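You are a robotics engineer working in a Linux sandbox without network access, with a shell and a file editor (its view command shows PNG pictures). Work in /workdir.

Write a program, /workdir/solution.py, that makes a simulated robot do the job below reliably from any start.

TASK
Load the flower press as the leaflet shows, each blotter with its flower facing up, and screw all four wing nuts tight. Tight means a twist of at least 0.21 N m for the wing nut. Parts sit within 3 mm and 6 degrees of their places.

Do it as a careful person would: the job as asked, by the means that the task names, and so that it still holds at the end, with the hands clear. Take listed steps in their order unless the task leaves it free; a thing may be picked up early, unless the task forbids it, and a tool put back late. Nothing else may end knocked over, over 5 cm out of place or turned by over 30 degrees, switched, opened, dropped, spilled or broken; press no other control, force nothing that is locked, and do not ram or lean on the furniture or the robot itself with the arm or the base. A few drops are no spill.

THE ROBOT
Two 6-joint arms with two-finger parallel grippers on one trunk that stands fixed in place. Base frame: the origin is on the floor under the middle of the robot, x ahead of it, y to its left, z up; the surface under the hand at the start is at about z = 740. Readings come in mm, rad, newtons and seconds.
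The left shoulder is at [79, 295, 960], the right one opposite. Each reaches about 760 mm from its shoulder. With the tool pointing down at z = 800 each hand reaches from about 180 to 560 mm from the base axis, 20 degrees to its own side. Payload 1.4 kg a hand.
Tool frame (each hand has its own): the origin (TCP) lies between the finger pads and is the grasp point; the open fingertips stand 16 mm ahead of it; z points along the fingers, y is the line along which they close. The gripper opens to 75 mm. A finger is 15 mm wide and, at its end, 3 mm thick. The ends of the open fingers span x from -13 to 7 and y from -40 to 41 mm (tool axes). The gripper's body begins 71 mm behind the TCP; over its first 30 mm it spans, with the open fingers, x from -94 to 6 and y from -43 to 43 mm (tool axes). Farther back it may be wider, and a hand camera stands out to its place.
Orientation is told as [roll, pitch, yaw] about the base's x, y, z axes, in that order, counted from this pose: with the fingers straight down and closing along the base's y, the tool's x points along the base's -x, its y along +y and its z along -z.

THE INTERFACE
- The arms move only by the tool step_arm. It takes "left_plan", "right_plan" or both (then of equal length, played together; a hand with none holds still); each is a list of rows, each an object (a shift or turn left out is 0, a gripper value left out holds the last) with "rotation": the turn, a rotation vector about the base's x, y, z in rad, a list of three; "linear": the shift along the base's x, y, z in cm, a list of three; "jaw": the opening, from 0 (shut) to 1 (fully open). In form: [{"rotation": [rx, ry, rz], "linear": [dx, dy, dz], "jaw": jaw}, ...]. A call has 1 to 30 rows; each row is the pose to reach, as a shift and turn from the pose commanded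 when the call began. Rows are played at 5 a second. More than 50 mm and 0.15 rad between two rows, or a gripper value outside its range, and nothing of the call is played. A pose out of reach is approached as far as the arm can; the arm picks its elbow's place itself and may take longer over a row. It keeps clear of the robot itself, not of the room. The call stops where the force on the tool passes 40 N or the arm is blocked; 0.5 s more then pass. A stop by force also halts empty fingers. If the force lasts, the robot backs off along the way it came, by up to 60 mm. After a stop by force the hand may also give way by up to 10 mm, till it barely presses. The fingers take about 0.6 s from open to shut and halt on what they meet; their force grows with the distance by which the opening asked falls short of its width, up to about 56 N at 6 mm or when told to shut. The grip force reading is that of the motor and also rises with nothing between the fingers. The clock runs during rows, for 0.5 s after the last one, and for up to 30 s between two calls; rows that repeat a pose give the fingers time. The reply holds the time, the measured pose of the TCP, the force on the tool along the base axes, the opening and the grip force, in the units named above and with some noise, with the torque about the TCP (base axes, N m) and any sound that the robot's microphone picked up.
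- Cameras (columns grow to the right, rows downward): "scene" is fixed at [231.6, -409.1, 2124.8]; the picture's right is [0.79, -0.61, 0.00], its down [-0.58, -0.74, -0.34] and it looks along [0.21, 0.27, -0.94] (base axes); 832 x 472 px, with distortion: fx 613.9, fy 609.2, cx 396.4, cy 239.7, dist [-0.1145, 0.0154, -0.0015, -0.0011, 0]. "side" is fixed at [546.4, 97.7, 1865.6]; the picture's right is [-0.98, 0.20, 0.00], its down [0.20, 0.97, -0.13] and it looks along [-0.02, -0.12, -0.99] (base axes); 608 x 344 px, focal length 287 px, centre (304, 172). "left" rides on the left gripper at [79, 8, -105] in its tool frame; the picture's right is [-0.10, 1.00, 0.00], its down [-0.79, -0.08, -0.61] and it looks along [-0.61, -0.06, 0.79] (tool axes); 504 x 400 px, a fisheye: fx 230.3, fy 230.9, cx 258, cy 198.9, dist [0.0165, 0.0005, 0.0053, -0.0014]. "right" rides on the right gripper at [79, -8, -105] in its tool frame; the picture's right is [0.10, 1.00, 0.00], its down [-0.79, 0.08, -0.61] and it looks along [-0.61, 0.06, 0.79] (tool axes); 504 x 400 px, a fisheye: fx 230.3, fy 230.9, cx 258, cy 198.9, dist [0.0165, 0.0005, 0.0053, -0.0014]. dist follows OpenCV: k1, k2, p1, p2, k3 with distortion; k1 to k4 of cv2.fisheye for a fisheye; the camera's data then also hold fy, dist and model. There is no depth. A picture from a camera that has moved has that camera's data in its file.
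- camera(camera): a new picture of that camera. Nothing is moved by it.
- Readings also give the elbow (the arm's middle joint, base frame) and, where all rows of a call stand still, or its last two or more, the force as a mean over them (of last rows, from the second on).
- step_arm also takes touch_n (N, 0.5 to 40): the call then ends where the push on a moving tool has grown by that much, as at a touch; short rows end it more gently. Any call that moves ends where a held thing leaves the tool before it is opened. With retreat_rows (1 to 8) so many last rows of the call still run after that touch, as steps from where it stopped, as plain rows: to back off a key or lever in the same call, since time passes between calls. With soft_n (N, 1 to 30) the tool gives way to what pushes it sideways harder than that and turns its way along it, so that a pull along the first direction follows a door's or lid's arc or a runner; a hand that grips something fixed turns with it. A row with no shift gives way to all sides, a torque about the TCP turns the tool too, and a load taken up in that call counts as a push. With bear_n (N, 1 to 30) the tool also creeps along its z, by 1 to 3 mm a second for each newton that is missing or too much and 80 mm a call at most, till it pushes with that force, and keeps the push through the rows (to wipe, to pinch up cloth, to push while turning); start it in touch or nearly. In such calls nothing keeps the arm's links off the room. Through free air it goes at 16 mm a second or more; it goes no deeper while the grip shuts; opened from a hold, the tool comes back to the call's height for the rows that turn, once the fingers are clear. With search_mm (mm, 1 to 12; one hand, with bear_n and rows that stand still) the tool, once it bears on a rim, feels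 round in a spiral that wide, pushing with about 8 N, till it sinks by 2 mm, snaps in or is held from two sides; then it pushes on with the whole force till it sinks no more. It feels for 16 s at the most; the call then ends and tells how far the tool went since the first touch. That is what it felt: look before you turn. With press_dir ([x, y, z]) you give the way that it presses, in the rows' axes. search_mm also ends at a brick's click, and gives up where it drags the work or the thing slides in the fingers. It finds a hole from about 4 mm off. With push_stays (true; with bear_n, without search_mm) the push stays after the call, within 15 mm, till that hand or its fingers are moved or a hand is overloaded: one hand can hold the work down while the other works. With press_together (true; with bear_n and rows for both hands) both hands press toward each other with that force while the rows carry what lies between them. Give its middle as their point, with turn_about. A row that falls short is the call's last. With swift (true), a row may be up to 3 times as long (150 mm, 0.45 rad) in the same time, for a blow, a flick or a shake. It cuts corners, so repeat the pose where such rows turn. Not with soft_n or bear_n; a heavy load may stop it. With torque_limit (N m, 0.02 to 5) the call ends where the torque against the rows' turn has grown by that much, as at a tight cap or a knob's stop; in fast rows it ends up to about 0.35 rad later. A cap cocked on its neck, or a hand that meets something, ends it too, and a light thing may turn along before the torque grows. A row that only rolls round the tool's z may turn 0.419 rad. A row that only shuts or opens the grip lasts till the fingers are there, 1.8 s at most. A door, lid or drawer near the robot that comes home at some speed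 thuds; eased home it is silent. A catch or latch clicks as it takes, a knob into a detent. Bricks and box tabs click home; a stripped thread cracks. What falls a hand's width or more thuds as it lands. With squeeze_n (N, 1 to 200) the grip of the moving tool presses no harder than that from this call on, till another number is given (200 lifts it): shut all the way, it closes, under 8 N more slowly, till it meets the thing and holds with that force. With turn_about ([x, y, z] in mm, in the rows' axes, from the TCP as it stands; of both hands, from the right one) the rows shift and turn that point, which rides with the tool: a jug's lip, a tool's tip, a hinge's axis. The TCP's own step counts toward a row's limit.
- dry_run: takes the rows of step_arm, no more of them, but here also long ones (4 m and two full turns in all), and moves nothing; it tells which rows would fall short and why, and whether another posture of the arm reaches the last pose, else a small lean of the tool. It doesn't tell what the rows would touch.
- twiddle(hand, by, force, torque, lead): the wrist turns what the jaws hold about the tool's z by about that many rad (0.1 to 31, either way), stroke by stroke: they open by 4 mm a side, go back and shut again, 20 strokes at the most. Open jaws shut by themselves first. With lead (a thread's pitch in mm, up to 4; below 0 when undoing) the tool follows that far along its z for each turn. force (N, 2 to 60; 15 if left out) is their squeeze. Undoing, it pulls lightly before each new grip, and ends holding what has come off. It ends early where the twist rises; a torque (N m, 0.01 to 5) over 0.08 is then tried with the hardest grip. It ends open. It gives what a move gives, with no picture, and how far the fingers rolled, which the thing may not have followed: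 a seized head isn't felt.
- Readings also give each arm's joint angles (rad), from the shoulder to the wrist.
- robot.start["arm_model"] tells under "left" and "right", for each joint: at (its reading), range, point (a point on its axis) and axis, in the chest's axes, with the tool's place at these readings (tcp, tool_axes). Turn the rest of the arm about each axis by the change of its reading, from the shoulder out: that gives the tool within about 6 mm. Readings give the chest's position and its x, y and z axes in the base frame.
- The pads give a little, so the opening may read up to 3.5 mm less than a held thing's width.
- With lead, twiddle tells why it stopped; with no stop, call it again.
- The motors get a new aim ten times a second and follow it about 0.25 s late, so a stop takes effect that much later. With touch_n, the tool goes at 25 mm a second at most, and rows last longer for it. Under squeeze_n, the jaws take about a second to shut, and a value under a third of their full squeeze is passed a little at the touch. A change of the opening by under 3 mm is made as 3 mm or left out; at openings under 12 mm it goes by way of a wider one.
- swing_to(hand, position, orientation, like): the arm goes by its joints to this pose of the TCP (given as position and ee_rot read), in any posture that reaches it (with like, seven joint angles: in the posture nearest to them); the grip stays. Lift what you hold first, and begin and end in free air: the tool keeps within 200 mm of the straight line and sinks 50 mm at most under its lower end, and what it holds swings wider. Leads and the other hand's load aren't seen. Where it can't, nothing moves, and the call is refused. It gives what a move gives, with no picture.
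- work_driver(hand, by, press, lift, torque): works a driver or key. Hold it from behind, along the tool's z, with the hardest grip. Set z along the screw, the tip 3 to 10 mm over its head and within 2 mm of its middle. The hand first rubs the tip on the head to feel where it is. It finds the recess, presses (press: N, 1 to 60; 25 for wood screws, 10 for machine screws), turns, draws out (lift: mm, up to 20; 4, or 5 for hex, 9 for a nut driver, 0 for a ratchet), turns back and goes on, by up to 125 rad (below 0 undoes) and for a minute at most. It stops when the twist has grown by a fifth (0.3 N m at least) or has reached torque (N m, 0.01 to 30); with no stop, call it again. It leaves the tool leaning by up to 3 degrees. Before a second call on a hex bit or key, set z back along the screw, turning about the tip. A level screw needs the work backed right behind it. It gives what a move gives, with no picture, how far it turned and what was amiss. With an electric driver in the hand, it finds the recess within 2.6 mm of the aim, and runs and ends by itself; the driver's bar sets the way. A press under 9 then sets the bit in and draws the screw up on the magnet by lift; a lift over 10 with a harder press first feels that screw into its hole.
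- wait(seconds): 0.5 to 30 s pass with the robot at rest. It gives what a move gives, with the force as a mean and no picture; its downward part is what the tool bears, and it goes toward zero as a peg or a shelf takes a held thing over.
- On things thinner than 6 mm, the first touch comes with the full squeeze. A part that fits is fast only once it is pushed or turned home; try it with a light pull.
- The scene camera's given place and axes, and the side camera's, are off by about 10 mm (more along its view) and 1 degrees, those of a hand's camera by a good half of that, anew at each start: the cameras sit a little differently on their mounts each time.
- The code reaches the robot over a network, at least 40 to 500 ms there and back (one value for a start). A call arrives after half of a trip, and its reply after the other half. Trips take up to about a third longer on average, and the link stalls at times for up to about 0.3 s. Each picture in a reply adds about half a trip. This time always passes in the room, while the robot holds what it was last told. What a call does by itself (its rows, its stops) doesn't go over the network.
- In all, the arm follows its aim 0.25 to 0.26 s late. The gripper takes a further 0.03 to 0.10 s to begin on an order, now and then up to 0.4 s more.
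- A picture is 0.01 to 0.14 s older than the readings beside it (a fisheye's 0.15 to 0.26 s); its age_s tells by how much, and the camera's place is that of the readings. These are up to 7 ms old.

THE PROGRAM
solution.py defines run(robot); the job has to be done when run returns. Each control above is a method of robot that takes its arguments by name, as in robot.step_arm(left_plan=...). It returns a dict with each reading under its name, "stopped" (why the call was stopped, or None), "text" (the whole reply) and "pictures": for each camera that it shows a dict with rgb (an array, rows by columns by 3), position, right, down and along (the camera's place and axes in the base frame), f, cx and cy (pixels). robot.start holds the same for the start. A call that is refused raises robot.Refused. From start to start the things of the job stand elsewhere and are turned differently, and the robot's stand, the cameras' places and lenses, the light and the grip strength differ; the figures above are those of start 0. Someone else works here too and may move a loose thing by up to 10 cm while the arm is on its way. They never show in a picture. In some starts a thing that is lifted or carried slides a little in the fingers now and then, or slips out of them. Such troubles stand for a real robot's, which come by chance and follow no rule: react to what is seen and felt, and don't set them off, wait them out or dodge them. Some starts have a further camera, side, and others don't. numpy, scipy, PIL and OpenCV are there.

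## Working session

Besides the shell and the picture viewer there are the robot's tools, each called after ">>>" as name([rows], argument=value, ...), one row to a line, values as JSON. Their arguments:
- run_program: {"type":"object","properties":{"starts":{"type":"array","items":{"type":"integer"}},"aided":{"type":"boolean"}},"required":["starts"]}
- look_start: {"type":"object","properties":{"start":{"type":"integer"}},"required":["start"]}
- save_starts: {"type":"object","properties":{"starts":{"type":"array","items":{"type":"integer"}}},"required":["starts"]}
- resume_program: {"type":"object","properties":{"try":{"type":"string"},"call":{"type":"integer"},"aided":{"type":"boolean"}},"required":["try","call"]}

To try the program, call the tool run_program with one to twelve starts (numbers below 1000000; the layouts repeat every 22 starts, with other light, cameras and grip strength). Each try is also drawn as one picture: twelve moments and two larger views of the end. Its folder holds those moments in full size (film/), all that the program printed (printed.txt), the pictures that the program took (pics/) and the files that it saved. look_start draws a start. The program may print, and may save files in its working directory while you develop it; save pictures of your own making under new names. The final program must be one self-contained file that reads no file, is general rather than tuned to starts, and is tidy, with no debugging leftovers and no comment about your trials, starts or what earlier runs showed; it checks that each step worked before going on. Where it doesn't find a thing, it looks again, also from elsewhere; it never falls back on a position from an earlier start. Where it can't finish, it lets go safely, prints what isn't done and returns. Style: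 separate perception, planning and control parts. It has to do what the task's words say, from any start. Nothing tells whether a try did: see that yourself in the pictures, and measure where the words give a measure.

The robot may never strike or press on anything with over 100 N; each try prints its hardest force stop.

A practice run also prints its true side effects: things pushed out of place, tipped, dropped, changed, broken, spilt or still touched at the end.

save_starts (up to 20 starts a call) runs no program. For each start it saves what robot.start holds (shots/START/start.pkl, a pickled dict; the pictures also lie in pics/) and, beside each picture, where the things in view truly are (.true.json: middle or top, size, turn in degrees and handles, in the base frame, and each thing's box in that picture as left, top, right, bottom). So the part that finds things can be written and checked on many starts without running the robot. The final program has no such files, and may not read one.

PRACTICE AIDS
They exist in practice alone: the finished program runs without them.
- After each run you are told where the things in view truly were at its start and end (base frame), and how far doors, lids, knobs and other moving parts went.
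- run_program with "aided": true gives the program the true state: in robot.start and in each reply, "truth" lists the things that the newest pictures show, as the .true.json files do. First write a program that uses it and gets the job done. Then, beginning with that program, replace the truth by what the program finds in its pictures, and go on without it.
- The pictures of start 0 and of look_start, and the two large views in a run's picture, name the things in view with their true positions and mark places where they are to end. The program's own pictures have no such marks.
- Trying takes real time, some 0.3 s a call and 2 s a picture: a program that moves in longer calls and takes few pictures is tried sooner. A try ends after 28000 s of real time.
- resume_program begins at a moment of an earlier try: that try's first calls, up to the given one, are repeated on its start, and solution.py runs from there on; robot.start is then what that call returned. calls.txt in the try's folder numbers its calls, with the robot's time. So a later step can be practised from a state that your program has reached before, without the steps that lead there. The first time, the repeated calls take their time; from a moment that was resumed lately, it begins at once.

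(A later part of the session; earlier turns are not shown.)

```bash
cd /workdir; cat src/p2*.py
```

```text
# ======================================================================================
# Perception: pictures, and fitting the shapes to the edges in them
# ======================================================================================

class View:
    """A hand camera's fisheye picture together with the pose it was taken from."""

    def __init__(self, picture, pose, table_colour=None):
        self.rgb = picture["rgb"].astype(np.float32)
        self.focal = np.array([picture["f"], picture["fy"]])
        self.centre = np.array([picture["cx"], picture["cy"]])
        self.distortion = np.r_[np.asarray(picture["dist"])[3::-1], 1.0]
        self.size = np.array(self.rgb.shape[1::-1])
        self.pose = pose
        width, height = self.size
        upper_middle = self.rgb[:height // 4, width // 4:-width // 4]
        self.table_colour = np.median(upper_middle, axis=(0, 1)) if table_colour is None else table_colour
        self.blockers = []
        self._classes = self._past_hand = None

    @property
    def eye(self):
        return self.pose[:3, 3]

    def project(self, points):
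        local = (points - self.eye) @ self.pose[:3, :3]
        radius = np.maximum(np.hypot(local[..., 0], local[..., 1]), 1e-9)
        angle = np.arctan2(radius, local[..., 2])
        bent = np.where(angle < 1.5, angle * np.polyval(self.distortion, angle ** 2), 10.0)
        return self.centre + self.focal * local[..., :2] * (bent / radius)[..., None]

    def rays(self, pixels):
        flat = (pixels - self.centre) / self.focal
        bent = np.maximum(np.linalg.norm(flat, axis=-1), 1e-9)
        angle = bent
        for _ in range(6):
            angle = bent / np.polyval(self.distortion, angle ** 2)
        local = np.concatenate([flat * (np.sin(angle) / bent)[..., None], np.cos(angle)[..., None]], -1)
        return local @ self.pose[:3, :3].T

    def sensitivity(self, points):
        """Pixels that each point moves per mm along each axis (points by 2 by 3)."""
        return (self.project(points[:, None] + 0.01 * np.eye(3)) - self.project(points)[:, None]).swapaxes(1, 2) / 0.01

    def on_level(self, points, z):
        """Where the lines of sight through the points meet the level z."""
        return self.eye + (points - self.eye) * ((z - self.eye[2]) / (points[..., 2:] - self.eye[2]))

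    def shows(self, pixels, margin=4):
        within = ((pixels > margin) & (pixels < self.size - 1 - margin)).all(-1)
        return within & (np.linalg.norm((pixels - self.centre) / self.focal, axis=-1) < 1.09)

    def sample(self, pixels, image=None):
        """The image's values at a two-dimensional array of pixel places."""
        places = pixels.astype(np.float32)
        return cv2.remap(self.rgb if image is None else image, places[..., 0], places[..., 1], cv2.INTER_CUBIC,
                         borderMode=cv2.BORDER_REPLICATE)

    def likeness(self, colours, name, tolerance=1.0):
        """How well colours match a named one, from 0 to 1; brightness may differ more than hue.

        Brass ranges from bright to nearly black, so only its lack of blue tells it.
        """
        if name == "brass":
            red, green, blue = np.moveaxis(np.log(np.maximum(colours, 0) + 8) - np.log(self.table_colour + 8), -1, 0)
            return np.clip((green - blue - 0.17) / 0.2, 0, 1) * np.clip((0.5 - np.abs(red - green - 0.15)) / 0.15, 0, 1)
        gap = np.log(np.maximum(colours, 0) + 12) - np.log(self.table_colour * COLOURS[name] + 12)
        brightness = gap.mean(-1)
        hue = np.linalg.norm(gap - brightness[..., None], axis=-1)
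        return np.exp(-0.5 * ((hue / (0.11 * tolerance)) ** 2 + (brightness / (0.4 * tolerance)) ** 2))

    def mask_of(self, name):
        """Where the named colour fits the picture better than those of the other large faces."""
        names = PLATES + ("wood", "lining")
        if self._classes is None:
            likeness = np.array([self.likeness(self.rgb, other, 1.2) for other in names])
            self._classes = np.where(likeness.max(0) > 0.15, likeness.argmax(0), -1)
        return self._classes == names.index(name)

    def past_hand(self, arm):
        """An image that is 1 where the picture shows the room and 0 where it shows the arm's own hand."""
        if self._past_hand is None:
            pixels = grid(np.arange(2.0, self.size[1], 4), np.arange(2.0, self.size[0], 4), 0)[..., 1::-1]
            directions = self.rays(pixels).reshape(-1, 3) @ arm.pose[:3, :3]
            free = np.isinf(first_hits(arm.mount[:3, 3], directions, hand_boxes(arm.opening))).reshape(pixels.shape[:2])
            self._past_hand = np.kron(free & self.shows(pixels), np.ones((4, 4), np.float32))
        return self._past_hand

    def unhidden(self, points):
        """Which points the camera sees past the blockers, each of which is a pose and boxes."""
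        reach = np.linalg.norm(points - self.eye, axis=1)
        directions = (points - self.eye) / reach[:, None]
        free = np.ones(len(points), bool)
        for pose, boxes in self.blockers:
            origin, local = apply(inverse(pose), self.eye), directions @ pose[:3, :3]
            hull = np.array([[boxes[:, 0].min(0), boxes[:, 1].max(0)]])
            near = free & (np.all((origin > hull[0, 0]) & (origin < hull[0, 1])) | (first_hits(origin, local, hull) < reach))
            free[near] = first_hits(origin, local[near], boxes) > reach[near] - 0.6
        return free


class Probes:
    """Places where the model expects an edge in a picture, and the edges found near each of them."""

    CANDIDATES = 4

    def __init__(self, view, points, outward, tangent, colours, owners):
        self.view, self.points, self.colours, self.owners = view, points, colours, owners
        self.pixels = view.project(points)
        sensitivity = view.sensitivity(points)
        along = np.einsum("nij,nj->ni", sensitivity, tangent)
        self.along = unit(along)
        across = self.along[:, ::-1] * [1, -1]
        self.across = across * np.sign(np.einsum("ni,nij,nj->n", across, sensitivity, outward))[:, None]
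        self.gain = np.einsum("ni,nij->nj", self.across, sensitivity)
        self.weight = np.clip(np.linalg.norm(along, axis=1), 0.2, 1.0)
        self.offsets = self.quality = None

    def motion(self, pivot):
        """Pixels that each edge moves outward per unit of a twist about the pivot."""
        return np.hstack([self.gain, np.cross(self.points - pivot, self.gain)])

    def _size(self, steps):
        """How large steps in colour are. Round brass, which may be as dark as what lies behind it, the hue counts most."""
        red, green, blue = self.view.table_colour
        plain, hue = np.linalg.norm(steps, axis=2), steps @ [blue / red / 2, blue / green / 2, -1.0]
        return np.where(self.colours[:, None] == "brass", np.hypot(0.5 * plain, 2.5 * hue), plain)

    def search(self, reach):
        """Finds the best steps from each face's own colour to another within so many pixels."""
        steps = np.arange(-reach - 2.5, reach + 2.51, 0.5)
        line = self.pixels[:, None] + self.across[:, None] * steps[:, None]
        profile = np.mean([self.view.sample(line + self.along[:, None] * side) for side in (-1.0, 0.0, 1.0)], 0)
        inside, outside = (profile[:, :-10] + profile[:, 2:-8]) / 2, (profile[:, 8:-2] + profile[:, 10:]) / 2
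        slope = self._size(profile[:, 6:-4] - profile[:, 4:-6])
        contrast = self._size(inside - outside) / (np.linalg.norm(inside + outside, axis=2) / 2 + 60)
        quality = np.zeros_like(slope)
        for name in set(self.colours):
            rows = self.colours == name
            tolerance = 1.7 if name in ("steel", "hub", "finger") else 1.0
            within, beyond = (self.view.likeness(side[rows], name, tolerance) for side in (inside, outside))
            quality[rows] = np.sqrt(within) * np.clip(0.6 + 2 * (within - beyond), 0.05, 1)
        quality *= np.clip((contrast - 0.03) / 0.15, 0, 1)
        before, after = np.roll(slope, 1, 1), np.roll(slope, -1, 1)
        quality *= (slope > before) & (slope >= after) & (slope > 0.4 * ndimage.maximum_filter1d(slope, 9, axis=1))
        quality[:, [0, -1]] = 0
        places = steps[5:-5] + 0.25 * (before - after) / np.minimum(before + after - 2 * slope, -1e-6)
        best = np.argsort(-quality, axis=1)[:, :self.CANDIDATES]
        self.quality = np.take_along_axis(quality, best, 1)
        self.offsets = np.where(self.quality > 0, np.take_along_axis(places, best, 1), 0)
        return self

    def match(self, predicted, scale):
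        """For predicted offsets: the offset of the best edge near each, and how much it counts."""
        weights = self.quality / (1 + ((self.offsets - predicted[..., None]) / scale) ** 2) ** 2
        return self.offsets[np.arange(len(self.offsets)), weights.argmax(-1)], weights.max(-1) * self.weight

    def best_guess(self, motion, starts=128):
        """The change that lays most edges on found ones, tried from many starting guesses.

        The motion is in pixels per standard deviation of independent unknowns, and so is the result.
        """
        directions = np.linalg.eigh(motion.T @ motion)[1][:, -10:]
        motion = motion @ directions
        guesses = 1.2 * np.random.default_rng(0).standard_normal((starts, motion.shape[1]))
        guesses[0] = 0
        for scale in (8, 6, 4, 3, 2, 1.5, 1.2, 1):
            targets, weights = self.match(guesses @ motion.T, scale)
            weighted = (weights / scale ** 2)[:, None] * motion.T
            guesses = np.linalg.solve(weighted @ motion + np.eye(motion.shape[1]), weighted @ targets[..., None])[..., 0]
        scores = self.match(guesses @ motion.T, 1.5)[1].sum(1) - 0.5 * (guesses ** 2).sum(1)
        return directions @ guesses[scores.argmax()]


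def nut_outline(view, pose):
    """Points, outward ways and tangents along a wing nut's silhouette."""
    parts = [apply(pose, part) for part in BRASS_PARTS["nut"]]
    pixels = [view.project(part).astype(np.float32) for part in parts]
    hulls = [cv2.convexHull(flat, returnPoints=False)[:, 0] for flat in pixels]
    for part, hull in zip(parts, hulls):
        corners = part[np.r_[hull, hull[0]]]
        lengths = np.r_[0, np.cumsum(np.linalg.norm(np.diff(corners, axis=0), axis=1))]
        places = np.arange(0.8, lengths[-1], 1.6)
        sides = np.searchsorted(lengths, places) - 1
        tangent = unit(corners[sides + 1] - corners[sides])
        points = corners[sides] + tangent * (places - lengths[sides])[:, None]
        outward = unit(np.cross(tangent, view.eye - points))
        outward *= np.sign(((points - part.mean(0)) * outward).sum(1))[:, None]
        keep = np.array([all(cv2.pointPolygonTest(flat[ring], pixel, False) < 0 for flat, ring in zip(pixels, hulls))
                         for pixel in view.project(points + outward).tolist()], bool)
        yield points[keep], outward[keep], tangent[keep]


def expected_edges(view, body):
    """Points, outward ways, tangents and colour of the body's edges that face the camera."""
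    rotation = body.pose[:3, :3]
    for edges in body.edges:
        points = apply(body.pose, edges.points * [1, body.squash, 1])
        outward, normal = edges.outward @ rotation.T, rotation[:, 2]
        toward = unit(view.eye - points)
        keep, facing = toward @ normal > 0.25, (toward * outward).sum(1)
        if edges.needs_wall:
            keep &= facing > 0.3
        if body.kind == "washer":
            points -= THICKNESS["washer"] * normal * (facing > 0)[:, None]
        yield points[keep], outward[keep], np.cross(normal, outward[keep]), edges.colour
    if body.kind == "nut":
        for outline in nut_outline(view, body.pose):
            yield *outline, "brass"
    if body.kind == "base":
        axis = rotation[:, 2]
        for stud, side in itertools.product(STUDS, (-1, 1)):
            line = apply(body.pose, stud_tip(*stud)) - np.arange(2.5, STUD_TOP - BASE_HEIGHT - 2, 3.0)[:, None] * axis
            sideways = np.cross(axis, unit(view.eye - line))
            keep = np.linalg.norm(sideways, axis=1) > 0.2
            outward = side * unit(sideways[keep])
            yield line[keep] + STUD_RADIUS * outward, outward, np.tile(axis, (len(outward), 1)), "steel"


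def lay_probes(view, bodies, farthest=430.0):
    """Probes on all the visible edges of the bodies; None if there are hardly any."""
    parts = [(points, outward, tangent, np.full(len(points), colour, object), np.full(len(points), index))
             for index, body in enumerate(bodies) for points, outward, tangent, colour in expected_edges(view, body)]
    if not parts:
        return None
    columns = [np.concatenate(column) for column in zip(*parts)]
    keep = view.shows(view.project(columns[0])) & (np.linalg.norm(columns[0] - view.eye, axis=1) < farthest)
    points, outward = columns[0][keep], columns[1][keep]
    lifted = points + unit(view.eye - points) * np.where(columns[3][keep] == "steel", 6.0, 0.0)[:, None]
    keep[keep] = view.unhidden(lifted - 1.2 * outward) & view.unhidden(lifted + 1.2 * outward)
    return Probes(view, *(column[keep] for column in columns)) if keep.sum() >= 8 else None


def finger_probes(view, opening):
    """Probes on the fingers' outlines, for a view whose pose is given in the tool frame."""
    levels = np.arange(15.0, -42.0, -1.5)
    back, thickness = finger_at(levels)
    points, outward, tangent = [], [], []
    for side in (-1, 1):
        inner = side * opening / 2
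        for x, y, sense in ((back, inner + 0 * levels, -side), (FINGER_FRONT + 0 * levels, inner + side * thickness, side)):
            curve = np.stack([x, y, levels], 1)
            points.append(curve)
            tangent.append(unit(np.gradient(curve, axis=0)))
            outward.append(np.tile([0.0, sense, 0.0], (len(curve), 1)))
        points.append(np.tile([FINGER_FRONT, inner + side * FINGER_THICKNESS[0] / 2, FINGER_TIP], (6, 1)))
        tangent.append(np.tile([0.0, 1.0, 0.0], (6, 1)))
        outward.append(np.tile(UP, (6, 1)))
    points = np.concatenate(points)
    return Probes(view, points, np.concatenate(outward), np.concatenate(tangent),
                  np.full(len(points), "finger", object), np.zeros(len(points), int))


def fit_mount(shots, nominal):
    """The camera's true pose in the tool frame, from (picture, opening) shots of the empty fingers."""
    deviations = np.repeat([7.0, 0.008], 3)
    stiffness = np.diag(deviations ** -2)
    views = [View(picture, nominal) for picture, _ in shots]
    probes = finger_probes(views[0], shots[0][1]).search(30)
    mount, swelling = nudged(nominal, deviations * probes.best_guess(-probes.motion(views[0].eye) * deviations)), 0.0
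    for scale in (4.0, 3.0, 2.0, 1.0, 0.7, 0.7):
        information, pull, support = np.zeros((7, 7)), np.zeros(7), []
        information[:6, :6], pull[:6] = stiffness, stiffness @ twist_between(mount, nominal)
        information[6, 6] = 4.0
        for view, (_, opening) in zip(views, shots):
            view.pose = mount
            probes = finger_probes(view, opening).search(8)
            motion = np.c_[-probes.motion(view.eye), np.ones(len(probes.points))]
            targets, weights = probes.match(np.full(len(motion), swelling), scale)
            information += motion.T * weights @ motion
            pull += motion.T @ (weights * targets)
            support.append(weights.mean())
        step = np.linalg.solve(information, pull)
        mount, swelling = nudged(mount, step[:6]), step[6]
    return mount, np.mean(support)
```

```bash
cd /workdir; cat src/p3_*.py
```

```text
# ======================================================================================
# Perception: one estimate of the arms' errors and of all the things, refined by every picture
# ======================================================================================

class Arm:
    """An arm's kinematics, and the learned difference between its readings and where the tool truly is."""

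    # Rows: joint offsets, sag per N m, backlash, twist of the arm's root, twist of the tool, and what is
    # left over at the present posture.
    EXPECTED = np.array([[0] * 6, [0, 0.6e-3, 1e-3, 5e-3, 2e-3, 0], [-1.7e-3, -0.3e-3, 0.2e-3, 0.2e-3, -0.3e-3, -0.5e-3],
                         [0, 0, 0, 0, -0.012, 0], [0] * 6, [0] * 6], float)
    DEVIATION = np.array([[0.012, 0.02, 0.015, 0.05, 0.035, 0.05], [1e-5, 1e-3, 1e-3, 3e-3, 3e-3, 1e-5],
                          [0.6e-3, 0.3e-3, 0.3e-3, 0.3e-3, 0.5e-3, 0.4e-3], [9, 9, 9, 0.005, 0.012, 0.005],
                          [1.5, 1.5, 2.0, 0.006, 0.006, 0.006], [1.8, 1.8, 1.2, 0.004, 0.004, 0.003]])
    LINK_WEIGHTS = np.array([0.0, 12.8, 9.8, 3.9, 3.9, 5.9])
    NEAREST_WRIST_X = 232.0
    carrier, found = None, True

    def __init__(self, model, chest, block):
        joints = [index for index, axis in enumerate(model["axis"]) if np.any(axis)]
        self.at, self.limits = np.array(model["at"])[joints], np.array(model["range"])[joints]
        self.points, self.axes = np.array(model["point"])[joints] + chest, unit(np.array(model["axis"])[joints])
        self.tool_at = squared_up(make_pose(np.array(model["tcp"]) + chest, np.array(model["tool_axes"]).T))
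        self.block, self.errors = block, self.EXPECTED.copy()
        self.angles, self.slack = self.at.copy(), np.zeros(6)
        self.opening, self.mount, self.table_colour = FULL_OPENING, None, None
        self.pose = self.true_pose(self.angles)
        self._lay_out()

    def forward(self, angles):
        """The tool's pose and the joints' points and axes at these angles."""
        moved, points, axes = np.eye(4), [], []
        for point, axis, change in zip(self.points, self.axes, angles - self.at):
            points.append(apply(moved, point))
            axes.append(moved[:3, :3] @ axis)
            rotation = turn(axis * change)
            moved = moved @ make_pose(point - rotation @ point, rotation)
        return moved @ self.tool_at, np.array(points), np.array(axes)

    def _lay_out(self):
        """Measures the links with the arm straight ahead and the tool down, for the inverse kinematics."""
        angles = self.at.copy()
        for _ in range(6):
            tool, points, axes = self.forward(angles)
            angles[0] += np.arctan2(axes[1, 0], axes[1, 1]) * axes[0, 2]
            angles[3:] += np.linalg.solve(axes[3:].T, turn_between(tool, TOOL_DOWN)) * (abs(axes[1, 0]) < 1e-3)
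        wrist = points[5] + axes[5] * (axes[5] @ (points[4] - points[5]))
        self.straight, self.senses = angles, np.sign(axes.sum(1))
        self.wrist_in_tool = apply(inverse(tool), wrist)
        in_plane = np.vstack([points[:4], wrist]) @ [1, 0, -1j]
        self.links = np.diff(in_plane)

    def inverse(self, pose):
        """Angles that put the tool at the pose, and the room left to the limits (below 0: out of reach)."""
        wrist = apply(pose, self.wrist_in_tool) - self.points[0]
        bearing = np.arctan2(wrist[1], wrist[0])
        pitch, roll, spin = Rotation.from_matrix(turn(-UP * bearing) @ pose[:3, :3] @ TOOL_DOWN).as_euler("YXZ")
        root, upper, lower, last = self.links
        span = np.hypot(*wrist[:2]) - 1j * wrist[2] - root - last * np.exp(1j * pitch)
        cosine = (abs(span) ** 2 - abs(upper) ** 2 - abs(lower) ** 2) / (2 * abs(upper * lower))
        elbow = np.arccos(np.clip(cosine, -1, 1)) - np.angle(lower / upper)
        shoulder = np.angle(span / (upper + lower * np.exp(1j * elbow)))
        angles = self.straight + self.senses * [bearing, shoulder, elbow, pitch - shoulder - elbow, roll, spin]
        stretch = (abs(upper) + abs(lower) - abs(span)) / 200
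        return angles, min(stretch, (angles - self.limits[:, 0]).min(), (self.limits[:, 1] - angles).min())

    def deflection(self, angles):
        """How far each joint truly stands from its reading."""
        tool, points, axes = self.forward(angles)
        middles = np.array([points[0], points[1:3].mean(0), points[2:4].mean(0), points[4], points[5],
                            points[5] + 50 * tool[:3, 2]])
        levers = np.triu(np.ones((6, 6)))[..., None] * (middles[None] - points[:, None])
        torques = (np.cross(np.einsum("jlk,l->jk", levers, self.LINK_WEIGHTS), -UP) * axes).sum(1) / 1000
        return self.errors[0] + self.errors[1] * torques + self.errors[2] * self.slack

    def _root_and_tip(self):
        root = make_pose(self.points[0])
        return nudged(root, self.errors[3]) @ inverse(root), nudged(np.eye(4), self.errors[4] + self.errors[5])

    def true_pose(self, angles):
        root, tip = self._root_and_tip()
        return root @ self.forward(angles + self.deflection(angles))[0] @ tip

    def angles_for(self, pose):
        """Readings at which the tool truly is at the pose, and the room left to the limits."""
        root, tip = self._root_and_tip()
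        angles, room = self.inverse(inverse(root) @ pose @ inverse(tip))
        angles = angles - self.deflection(angles - self.errors[0])
        reading = self.forward(angles)[0]
        off_trunk = (apply(reading, self.wrist_in_tool)[0] - self.NEAREST_WRIST_X) / 200
        return angles, min(room, self.inverse(reading)[1], off_trunk)

    def room(self, *poses):
        return min(self.angles_for(pose)[1] for pose in poses)

    def set_angles(self, angles):
        self.slack = np.clip(self.slack + (angles - self.angles) / 0.003, -1, 1)
        self.angles = angles
        self.pose = self.true_pose(angles)

    @property
    def position(self):
        return self.pose[:3, 3]

    def shape(self):
        return self.pose, hand_boxes(self.opening)

    def state(self):
        return self.errors

    def restore(self, state, change):
        self.errors = state + change.reshape(6, 6)
        self.pose = self.true_pose(self.angles)

    def twist_per_change(self):
        state, pose, columns = self.errors, self.pose, []
        for step in np.diag(self.DEVIATION.ravel() * 0.01):
            self.restore(state, step)
            columns.append(twist_between(pose, self.pose) / step.sum())
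        self.errors, self.pose = state, pose
        return np.array(columns).T


class Scene:
    """The arms and the kit's things, with the joint covariance of all their states."""

    def __init__(self, start):
        self.covariance = np.zeros((0, 0))
        self.arms = {name: Arm(start["arm_model"][name], np.array(start["chest position"]),
                               self._new_block(Arm.DEVIATION.ravel())) for name in ("left", "right")}
        self.inventory = [Body(kind, self._new_block(np.zeros(6))) for kind in INVENTORY]
        self.base = self.inventory[INVENTORY.index("base")]
        self.members = [*self.arms.values(), *self.inventory]

    def _new_block(self, deviations):
        size = len(self.covariance)
        self.covariance = np.pad(self.covariance, (0, len(deviations)))
        self.covariance[size:, size:] = np.diag(deviations ** 2)
        return slice(size, size + len(deviations))

    def known(self, *kinds):
        """The things whose place is known, of these kinds or of all."""
        return [body for body in self.inventory
                if all(link.found for link in body.chain()) and (body.kind in kinds or not kinds)]

    def missing(self, *kinds):
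        return [body for body in self.inventory if not body.found and (body.kind in kinds or not kinds)]

    def loose(self, *kinds):
        """The known things that lie about, neither held nor part of the press."""
        return [body for body in self.known(*kinds) if body.carrier is None]

    def riding_on(self, carrier):
        """The body and all that has been put on it."""
        return [body for body in self.inventory if carrier in body.chain()]

    def relief(self, *left_out):
        return Relief([body for body in self.known() if body not in left_out and not isinstance(body.carrier, Arm)])

    def reset(self, body, pose, deviations, carrier=None):
        """Gives a body a new pose and carrier, with deviations in the carrier's axes, and forgets the old."""
        body.put(pose, carrier)
        body.found, body.misses = True, 0
        body.freedom = np.maximum(deviations, spread(4, 4, 0.12, 0.08) if isinstance(carrier, Arm) else spread(4, 0, 0, 0.05))
        self.covariance[body.block] = self.covariance[:, body.block] = 0
        self.loosen(body, deviations)

    def loosen(self, body, deviations):
        self.covariance[body.block, body.block] += np.diag(np.square(deviations))

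    def lose(self, body):
        body.put(body.pose, None)
        body.found, body.squash = False, 1.0

    def memento(self):
        return self.covariance.copy(), [member.state() for member in self.members]

    def go_back(self, memento, change=None):
        """Returns to an earlier estimate, with a change of its states if one is given."""
        self.covariance = memento[0].copy()
        change = np.zeros(len(self.covariance)) if change is None else change
        for member, state in zip(self.members, memento[1]):
            member.restore(state, change[member.block])

    def _impose(self, rows, surprise, deviations):
        gain = self.covariance @ rows.T @ np.linalg.inv(rows @ self.covariance @ rows.T + np.diag(np.square(deviations)))
        self.go_back(self.memento(), gain @ surprise)
        self.covariance -= gain @ rows @ self.covariance

    def impose_height(self, body, point, height, deviation):
        """Takes in that a point of the body, given in its frame, is at this height."""
        place = apply(body.pose, point)
        rows = np.zeros((1, len(self.covariance)))
        rows[0, body.block] = np.r_[UP, np.cross(place - body.position, UP)] @ body.twist_per_change()
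        self._impose(rows, [height - place[2]], [deviation])

    def impose_sighting(self, body, arm, pose, deviations):
        """Takes in a loose body's place and heading on the table, as reckoned from the arm."""
        rows, twists = np.zeros((6, len(self.covariance))), arm.twist_per_change()
        rows[:, body.block], rows[:, arm.block] = np.eye(6), -twists
        rows[:3, arm.block] -= np.cross(twists[3:].T, body.position - arm.position).T
        self._impose(rows[PLANAR], twist_between(body.pose, pose)[PLANAR], deviations[PLANAR])

    def sight(self, body, arm, pose, deviations):
        """Starts a loose body anew from a pose that is reckoned from the arm, and so shares its error."""
        self.reset(body, pose, deviations)
        self.loosen(body, spread(100, 0, 0, 1))
        self.impose_sighting(body, arm, pose, np.maximum(deviations, 0.01))

    def arm_moved(self, arm, angles):
        """Takes new joint readings; what was learned for the old posture alone fades."""
        change = angles - arm.angles
        kept = 0.996 * np.exp(-change @ change / 0.5) if np.abs(change).max() > 1.5e-3 else 1.0
        local = slice(arm.block.stop - 6, arm.block.stop)
        self.covariance[local] *= kept
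        self.covariance[:, local] *= kept
        self.covariance[local, local] += np.diag((1 - kept ** 2) * Arm.DEVIATION[5] ** 2)
        arm.errors = arm.errors * np.array([1, 1, 1, 1, 1, kept])[:, None]
        arm.set_angles(angles)

    def unsettle(self, arm, times):
        """Allows for the arm being further off at its present posture than usual, as under a load."""
        local = slice(arm.block.stop - 6, arm.block.stop)
        self.covariance[local, local] += np.diag((times * Arm.DEVIATION[5]) ** 2)

    def blockers(self):
        return [(body.pose, body.boxes) for body in self.known()] + [arm.shape() for arm in self.arms.values()]

    def view_from(self, arm, picture):
        """The picture as a view, with its reference colour taken from the bare table in it."""
        view = View(picture, arm.pose @ arm.mount, arm.table_colour)
        view.blockers = self.blockers()
        across = np.arange(-260.0, 261.0, 13.0)
        points = grid(view.eye[0] + 60 + across, view.eye[1] + across, TABLE_Z).reshape(-1, 3)
        points = points[view.shows(view.project(points)) & (points[:, 0] > 220) & (points[:, 0] < 650)]
        points = points[view.unhidden(points + UP)]
        if len(points):
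            colours = view.sample(view.project(points)[None])[0]
            colours = colours[view.likeness(colours, "wood", 1.3) > 0.3]
            if len(colours) > 40:
                view.table_colour = arm.table_colour = np.median(colours, axis=0)
        return view

    def absorb(self, view, arm, bodies, least_support=0.4):
        """Refines the estimate by these bodies' edges in the view, and notes how well each is borne out.

        The result is the share of the edges that the picture bears out; nothing changes if that is too low.
        """
        memento = self.memento()
        values, vectors = np.linalg.eigh(self.covariance)
        root = (vectors * np.sqrt(np.maximum(values, 0)))[:, values > 1e-14]
        size = root.shape[1]
        arm_twists = arm.twist_per_change()

        def settle(guess):
            self.go_back(memento, root @ guess[:size])
            view.pose, view.blockers = arm.pose @ arm.mount, self.blockers()

        def linearise():
            """The probes, and how they move with the unknowns and with each body's blur and shift in this picture."""
            probes = lay_probes(view, bodies)
            if probes is None:
                return None, None
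            motion, flaws = np.zeros((len(probes.points), len(root))), np.zeros((len(probes.points), 3 * len(bodies)))
            motion[:, arm.block] = -probes.motion(arm.position) @ arm_twists
            for index in np.unique(probes.owners):
                rows = probes.owners == index
                flaws[rows, 3 * index:3 * index + 3] = np.c_[np.full(rows.sum(), 0.4), 0.15 * probes.across[rows]]
                for link in bodies[index].chain():
                    twists = arm_twists if link is arm else link.twist_per_change()
                    motion[rows, link.block] += probes.motion(link.position)[rows] @ twists
            return probes, np.hstack([motion @ root, flaws])

        for body in bodies:
            body.seen = body.support = 0.0
        guess = np.zeros(size + 3 * len(bodies))
        settle(guess)
        probes, motion = linearise()
        if probes is None:
            return 0.0
        doubt = np.percentile(np.linalg.norm(motion[:, :size], axis=1), 80)
        if doubt > 0.8:
            guess[:size] = probes.search(int(min(4 + 3 * doubt, 45))).best_guess(motion[:, :size])
        for scales in ((2.5, 1.8), (1.3, 1.0), (0.8, 0.7, 0.7)):
            settle(guess)
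            probes, motion = linearise()
            if probes is None:
                settle(0 * guess)
                return 0.0
            probes.search(5)
            start = motion[:, :size] @ guess[:size]
            for scale in scales:
                targets, weights = probes.match(motion @ guess - start, scale)
                information = motion.T * weights @ motion + np.eye(len(guess))
                guess = np.linalg.solve(information, motion.T @ (weights * (targets + start)))

        weights = probes.match(motion @ guess - start, 1.5)[1]
        for body in bodies:
            own = np.array([body in other.chain() for other in bodies])[probes.owners]
            body.seen = probes.weight[own].sum()
            body.support = weights[own].sum() / max(body.seen, 1e-9)
        support = weights.sum() / probes.weight.sum()
        settle(guess * (support >= least_support))
        if support >= least_support:
            self.covariance = root @ np.linalg.inv(information)[:size, :size] @ root.T
        return support
```

```bash
cd /workdir; cat src/p3b*.py
```

```text
# ======================================================================================
# Perception: finding the things whose place isn't known
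# ======================================================================================

class Finder:
    """Brings views into the scene: follows the known things, drops those that are gone and finds missing ones.

    Each of its searches gives candidates for one kind of thing, as a pose and its deviations, the best first.
    """

    CELL = 2.5
    LEAST_SEEN, LEAST_SUPPORT = 10.0, 0.28

    def __init__(self, scene):
        self.scene = scene
        self.linked, self.found_by, self.inspected = False, {}, {}

    @staticmethod
    def _good_support(body):
        return {"tray": 0.5, "base": 0.42, "nut": 0.45, "felt": 0.55}.get(body.kind, 0.65)

    def borne_out(self, body):
        """Whether the last view showed the body where it is thought to be."""
        return body.found and body.seen > self.LEAST_SEEN and body.support > self.LEAST_SUPPORT

    def observe(self, view, arm, seek=()):
        """Takes in a view, and seeks the missing things of these kinds in it."""
        scene = self.scene
        for body in scene.loose():
            scene.loosen(body, spread(0.3, 0, 0, 0.003) if body is scene.base else spread(0.1, 0, 0, 0.0005))
        bodies = [body for body in scene.known() if self.linked or self.found_by[body] is arm]
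        self._follow(view, arm, bodies)
        for body in bodies:
            if body.carrier in (None, arm) and body.seen > self.LEAST_SEEN and np.linalg.norm(body.position - view.eye) < 300:
                if body.support < self._good_support(body):
                    self._reconsider(view, arm, body)
                body.misses = body.misses + 1 if body.support < 0.22 else 0
                if body.misses >= 2 and body.carrier is None:
                    scene.lose(body)
        for kind in dict.fromkeys(INVENTORY):
            if kind in seek and scene.missing(kind):
                self._discover(view, arm, kind)

    def _follow(self, view, arm, bodies):
        """Fits the known things to the view; if they fit badly as a whole, the arm may be further off than thought."""
        scene, memento = self.scene, self.scene.memento()
        support = scene.absorb(view, arm, bodies)
        if support < 0.5:
            scene.go_back(memento)
            scene.unsettle(arm, 2.8)
            if scene.absorb(view, arm, bodies, support + 0.1) < support + 0.1:
                scene.go_back(memento)
                scene.absorb(view, arm, bodies)

    def link(self, view, arm):
        """Ties the two arms' estimates together, by an observed view of the base that the other arm has found."""
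        scene, memento = self.scene, self.scene.memento()
        for pose, deviations in self._search_base(view, arm):
            scene.impose_sighting(scene.base, arm, pose, deviations)
            self.linked = self._fit(view, arm, scene.base, self._good_support(scene.base))
        if not self.linked:
            scene.go_back(memento)

    def _fit(self, view, arm, body, least_support):
        return self.scene.absorb(view, arm, self.scene.riding_on(body), least_support) >= least_support and self.borne_out(body)

    def _reconsider(self, view, arm, body):
        """Tries other poses for a body that fits badly, and keeps one if it fits much better."""
        scene, memento, seen, support = self.scene, self.scene.memento(), body.seen, body.support
        options, fits = [(body.pose, body.freedom)], [(support + 0.12, support, seen, memento)]
        if body.carrier is None:
            body.found = False
            options += [option for option in self._search(view, arm, body.kind)
                        if np.linalg.norm(option[0][:3, 3] - body.position) < (130 if support < 0.22 else 40)][:1]
            body.found = True
        elif body.kind == "nut":
            pinch = apply(body.pose, UP * WING_TIP_Z)
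            options += [(swung(body.pose, pinch, arm.pose[:3, 1] * angle), body.freedom / 2) for angle in (-0.8, -0.4, 0.4, 0.8)]
        for pose, deviations in options:
            if body.carrier:
                scene.reset(body, pose, deviations, arm)
            else:
                scene.sight(body, arm, pose, deviations)
            if self._fit(view, arm, body, self._good_support(body) - 0.1):
                fits.append((body.support, body.support, body.seen, scene.memento()))
            scene.go_back(memento)
        _, body.support, body.seen, best = max(fits, key=lambda fit: fit[0])
        scene.go_back(best)
        view.pose = arm.pose @ arm.mount

    def _discover(self, view, arm, kind):
        new = list(zip(self.scene.missing(kind), self._search(view, arm, kind)))
        for body, (pose, deviations) in new:
            self.scene.sight(body, arm, pose, deviations)
            self.found_by[body] = arm
        for body, _ in new:
            if not self._fit(view, arm, body, self._good_support(body) - 0.15):
                self.scene.lose(body)

    def _search(self, view, arm, kind):
        if kind == "tray":
            return self._search_tray(view, arm)
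        if not self.scene.known("tray"):
            return []
        if kind == "base":
            return self._search_base(view, arm)
        return self._search_brass(view, arm, kind) if kind in BRASS else self._search_plates(view, arm, kind)

    def _in_bounds(self, position):
        """Whether a loose thing can be there; behind the trays stands the leaflet with its pictures of them."""
        trays = self.scene.known("tray")
        if len(trays) < 2:
            return all(np.abs(apply(inverse(trays[0].pose), position)[:2]) < [TRAY_X, TRAY_Y])
        xs, ys, _ = np.array([tray.position for tray in trays]).T
        return position[0] < xs.max() + TRAY_X + 60 and ys.min() - TRAY_Y - 110 < position[1] < ys.max() + TRAY_Y + 110

    def _unexplained(self, view, arm, kinds):
        """An image that is 1 where the picture shows neither the hand nor a known thing of these kinds."""
        image = view.past_hand(arm).copy()
        for body in self.scene.known(*kinds):
            for part in body.parts:
                outline = view.project(apply(body.pose, part))
                if np.ptp(outline, axis=0).max() < view.size[0]:
                    fill_outline(image, outline, 0)
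        return cv2.erode(image, np.ones((5, 5)))

    def _placements(self, view, marks, yaws, least):
        """Poses on the table, best first, at which weighted marks cover high values of their images.

        Each mark is an image, points at one height in the thing's frame, and their weights.
        """
        xs, ys = view.eye[0] + np.arange(-120, 400, self.CELL), view.eye[1] + np.arange(-380, 380, self.CELL)
        scores = np.zeros((len(yaws), len(xs), len(ys)), np.float32)
        for image, points, weights in marks:
            flat = view.sample(view.project(grid(xs, ys, TABLE_Z + points[0, 2])), image.astype(np.float32))
            half = int(np.linalg.norm(points[:, :2], axis=1).max() / self.CELL) + 1
            for score, yaw in zip(scores, yaws):
                kernel = np.zeros((2 * half + 1,) * 2, np.float32)
                cells = np.round((points @ turn(UP * yaw).T)[:, :2] / self.CELL).astype(int) + half
                np.add.at(kernel, tuple(cells.T), weights)
                score += cv2.filter2D(flat, -1, kernel, borderType=cv2.BORDER_CONSTANT)
        best = scores.max(0)
        while best.max() > least:
            i, j = np.unravel_index(best.argmax(), best.shape)
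            yield level_pose(xs[i], ys[j], TABLE_Z, yaws[scores[:, i, j].argmax()])
            best[max(i - 24, 0):i + 25, max(j - 16, 0):j + 17] = 0

    @staticmethod
    def _border_mark(image, edges, inward=4.0, outward=5.0):
        """A mark that rewards the image just inside the edges and penalises it just outside."""
        points = np.vstack([edges.points - inward * edges.outward, edges.points + outward * edges.outward])
        return image, points, np.repeat([1.0, -1.0], len(edges.points)) / len(edges.points)

    def _search_tray(self, view, arm):
        """Seeks a tray by its lining; the end with the small parts faces the robot's middle."""
        image = view.mask_of("lining") * self._unexplained(view, arm, ["tray"])
        mark = self._border_mark(image, Edges.rectangle(TRAY_X, TRAY_Y, TRAY_HEIGHT, "lining"), 6.0, 8.0)
        return [(pose @ level_pose(0, 0, 0, np.pi * (pose[1, 3] < 0)), spread(15, 0, 0, 0.06))
                for pose in itertools.islice(self._placements(view, [mark], np.arange(-0.3, 0.31, 0.025), 0.33), 1)]

    def _search_plates(self, view, arm, kind):
        """Seeks plates at the height of the trays, and once the press is in use at its heights too."""
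        image = (view.mask_of(kind) - 0.5) * self._unexplained(view, arm, [kind])
        for level in (TRAY_REST, 30.0, 50.0, STUD_TOP)[:4 if self.scene.base.found else 1]:
            edges = Edges.rectangle(PLATE_LENGTH / 2, PLATE_WIDTH / 2, level + THICKNESS[kind], kind)
            marks = [self._border_mark(image, edges), self._border_mark(image * 0.5, edges, 11.0, 9.0)]
            found = []
            for pose in self._placements(view, marks, np.arange(-1.56, 1.57, 0.06), 0.85) if (image > 0).sum() > 400 else ():
                if self._in_bounds(pose[:3, 3]):
                    pose, deviations = self._plate_at_rest(view, kind, raised(pose, level + underside(kind)))
                    if abs(pose[2, 3] - TABLE_Z - level - underside(kind)) < 16:
                        found.append((pose, deviations))
            if found:
                return found
        return []

    def _plate_at_rest(self, view, kind, pose):
        """A plate's pose, moved along the line of sight onto what bears it, and its deviations."""
        seated = view.on_level(pose[:3, 3], TABLE_Z + TRAY_REST + underside(kind))
        for tray in self.scene.known("tray"):
            x, y, _ = apply(inverse(tray.pose), seated)
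            if abs(x) < 12 and np.abs(y - PLATE_SEATS_Y).min() < 9 and abs(wrap(yaw_of(pose) - yaw_of(tray.pose), np.pi)) < 0.15:
                return make_pose(seated, pose[:3, :3]), spread(3, 0.1, 0.001, 0.05)
        under = grid(np.arange(4, PLATE_LENGTH - 3, 2), np.arange(4, PLATE_WIDTH - 3, 2), 0) - [PLATE_LENGTH / 2, PLATE_WIDTH / 2, 0]
        heights = self.scene.relief().height(apply(pose, under))
        position = view.on_level(pose[:3, 3], (heights.max() + np.percentile(heights, 90)) / 2 + underside(kind))
        deviations = spread(4, 0.2, 0.002, 0.05) if np.ptp(heights) < 1 else np.array([4, 4, 4, 0.2, 0.12, 0.05])
        return make_pose(position, pose[:3, :3]), deviations

    def _search_base(self, view, arm):
        """Seeks the base by its outline, and by its studs or the top plates on it."""
        base, free = self.scene.base, self._unexplained(view, arm, ["tray"])
        logs = cv2.GaussianBlur(np.log(view.rgb + 12), (0, 0), 1.0)
        edginess = np.clip(np.linalg.norm(np.dstack(np.gradient(logs, axis=(0, 1))), axis=2) / 0.05, 0, 1)
        marks = [self._border_mark(edginess * free, base.edges[0], 0.0, -9.0)]
        plates = sorted((body for body in self.scene.riding_on(base) if body.kind in PLATES), key=lambda body: body.local[2, 3])
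        tops = {body.local[1, 3] > 0: body for body in plates}.values()
        for top in tops:
            edges = Edges(apply(top.local, top.edges[0].points), top.edges[0].outward @ top.local[:3, :3].T, top.kind)
            marks.append(self._border_mark(view.mask_of(top.kind) * free / len(tops), edges))
        blueness = cv2.morphologyEx(logs[..., 2] - logs[..., 0], cv2.MORPH_TOPHAT, np.ones((17, 17)))
        steel = cv2.dilate(np.clip((blueness - 0.08) / 0.12, 0, 1), np.ones((3, 3)))
        for z in () if plates else np.linspace(BASE_HEIGHT + 6, STUD_TOP - 4, 4):
            studs = np.array([stud_tip(*stud) for stud in STUDS]) + UP * (z - STUD_TOP)
            marks.append((steel * free, np.vstack([studs, studs + [0, 12, 0], studs - [0, 12, 0]]), np.repeat([2, -1, -1], 4) / 32))
        placements = self._placements(view, marks, yaw_of(base.pose) + np.arange(-0.6, 0.61, 0.03), 0.75)
        return [(pose, spread(4, 0, 0, 0.04)) for pose in placements if self._in_bounds(pose[:3, 3])][:1]

    def _search_brass(self, view, arm, kind):
        evidence = self.brass_evidence(view, arm)
        blobs = cv2.morphologyEx((evidence > 0.3).astype(np.uint8), cv2.MORPH_CLOSE, np.ones((3, 3)))
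        _, _, statistics, centres = cv2.connectedComponentsWithStats(blobs)
        relief, found = self.scene.relief(), []
        for area, centre in zip(statistics[1:, cv2.CC_STAT_AREA], centres[1:]):
            line = view.eye + view.rays(centre) * np.arange(40.0, 330.0)[:, None]
            for spot in line[line[:, 2] < relief.height(line) + 6][:1]:
                if 50 < area * (np.linalg.norm(spot - view.eye) / view.focal[0]) ** 2 < 1200 and self._in_bounds(spot):
                    found.append(self.identify([(view, evidence)], spot))
        found = sorted((result for result in found if result[1] == kind and result[0] > 0.3), key=lambda result: -result[0])
        return [result[2:] for index, result in enumerate(found)
                if all(np.linalg.norm(result[2][:3, 3] - better[2][:3, 3]) > 12 for better in found[:index])]

    def brass_evidence(self, view, arm):
        """An image that is 1 on brass, below 0 on other things, and 0 on the hand, known brass and the yellow flower."""
        view.blockers = self.scene.blockers()
        return ((1.6 * view.likeness(view.rgb, "brass") - 0.6) * self._unexplained(view, arm, BRASS + ("yellow",))).astype(np.float32)

    def identify(self, sightings, spot):
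        """What brass thing lies near the spot and how, from views with their evidence: score, kind, pose, deviations."""
        cell = 0.8
        across = np.arange(-40, 41) * cell
        ground = float(np.median(self.scene.relief().height(spot + grid(across[32:49], across[32:49], 0))))
        plane = grid(spot[0] + across, spot[1] + across, ground + 6)
        patches = []
        for view, evidence in sightings:
            in_sight = view.unhidden((plane + 12 * unit(view.eye - plane)).reshape(-1, 3)).reshape(plane.shape[:2])
            patches.append(view.sample(view.project(plane), evidence) * in_sight)

        def overlap(kind, pose, slack):
            """The brass that the thing's outline explains at its best shift, that per area, and the shifted pose."""
            sums, area = 0, 0
            for (view, _), patch in zip(sightings, patches):
                stencil = np.zeros(patch.shape, np.float32)
                for part in BRASS_PARTS[kind]:
                    fill_outline(stencil, (view.on_level(apply(pose, part), ground + 6) - plane[0, 0])[:, 1::-1] / cell, 1.0)
                padded = cv2.copyMakeBorder(patch, *[slack] * 4, cv2.BORDER_CONSTANT)
                sums, area = sums + cv2.matchTemplate(padded, stencil, cv2.TM_CCORR), area + stencil.sum()
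            shift = (np.array(np.unravel_index(sums.argmax(), sums.shape)) - slack) * cell
            return sums.max(), sums.max() / max(area, 1), shifted(pose, np.r_[shift, 0])

        results = []
        for kind, pose, on_peg in self._brass_rests(spot, ground):
            explained, share, pose = overlap(kind, pose, 5 if on_peg else 14)
            deviations = spread(1.5, 0.1, 0.002, 0.15) if on_peg else spread(2, 1.0, 0.15, 0.15)
            deviations[5] *= kind == "nut"
            results.append((explained * (1.15 if on_peg else 1), share, kind, pose, deviations))
        return max(results, key=lambda result: result[0])[1:]

    def adopt(self, sightings, arm, spot, body):
        """Enters the missing body as what these views, the last of them the arm's present one, show at the spot."""
        share, kind, pose, deviations = self.identify(sightings, spot)
        if share < 0.25 or kind != body.kind:
            return False
        self.scene.sight(body, arm, pose, deviations * 0.6)
        self.scene.absorb(sightings[-1][0], arm, [body], self.LEAST_SUPPORT)
        self.inspected[body] = body.position
        return True

    def is_settled(self, body):
        """Whether a loose brass thing sits on a peg, or has been inspected where it lies."""
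        pegs = [apply(tray.pose, [x, SMALL_PARTS_Y, TRAY_REST]) for tray in self.scene.known("tray") for x in PEGS_X[body.kind]]
        places = (pegs if lean_of(body.pose) < 0.05 else []) + [self.inspected.get(body, np.zeros(3))]
        return np.linalg.norm(places - body.position, axis=1).min() < 4

    def find_wings(self, view, arm, nut):
        """Finds anew how a nut on its stud is turned; False if it isn't to be seen there."""
        scene, pose, fits = self.scene, nut.pose, []
        for yaw in np.arange(8) * np.pi / 8:
            memento = scene.memento()
            scene.reset(nut, pose @ level_pose(0, 0, 0, yaw), spread(0.15, 1.5, 0.003, 0.15), scene.base)
            scene.absorb(view, arm, [nut], 0.0)
            fits.append((nut.support, nut.seen, scene.memento()))
            scene.go_back(memento)
        nut.support, nut.seen, best = max(fits, key=lambda fit: fit[0])
        if self.borne_out(nut):
            scene.go_back(best)
        view.pose = arm.pose @ arm.mount
        return self.borne_out(nut)

    def _brass_rests(self, spot, ground):
        """The ways in which a washer or a nut can rest near the spot: kind, pose, and whether it is on its peg."""
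        yaws = np.arange(24) * np.pi / 12
        yield "washer", level_pose(*spot[:2], ground + underside("washer"), 0), False
        for lean, yaw in itertools.product(NUT_REST_LEANS, yaws):
            rotation = turn(UP * yaw) @ turn([0, lean, 0])
            yield "nut", make_pose([*spot[:2], ground - (np.vstack(BRASS_PARTS["nut"]) @ rotation[2]).min()], rotation), False
        for tray, kind in itertools.product(self.scene.known("tray"), BRASS):
            for peg in apply(tray.pose, [[x, SMALL_PARTS_Y, TRAY_REST + (kind == "washer")] for x in PEGS_X[kind]]):
                if np.linalg.norm(peg - spot) < 15:
                    yield from ((kind, level_pose(*peg, yaw), True) for yaw in yaws[:12 if kind == "nut" else 1])
```

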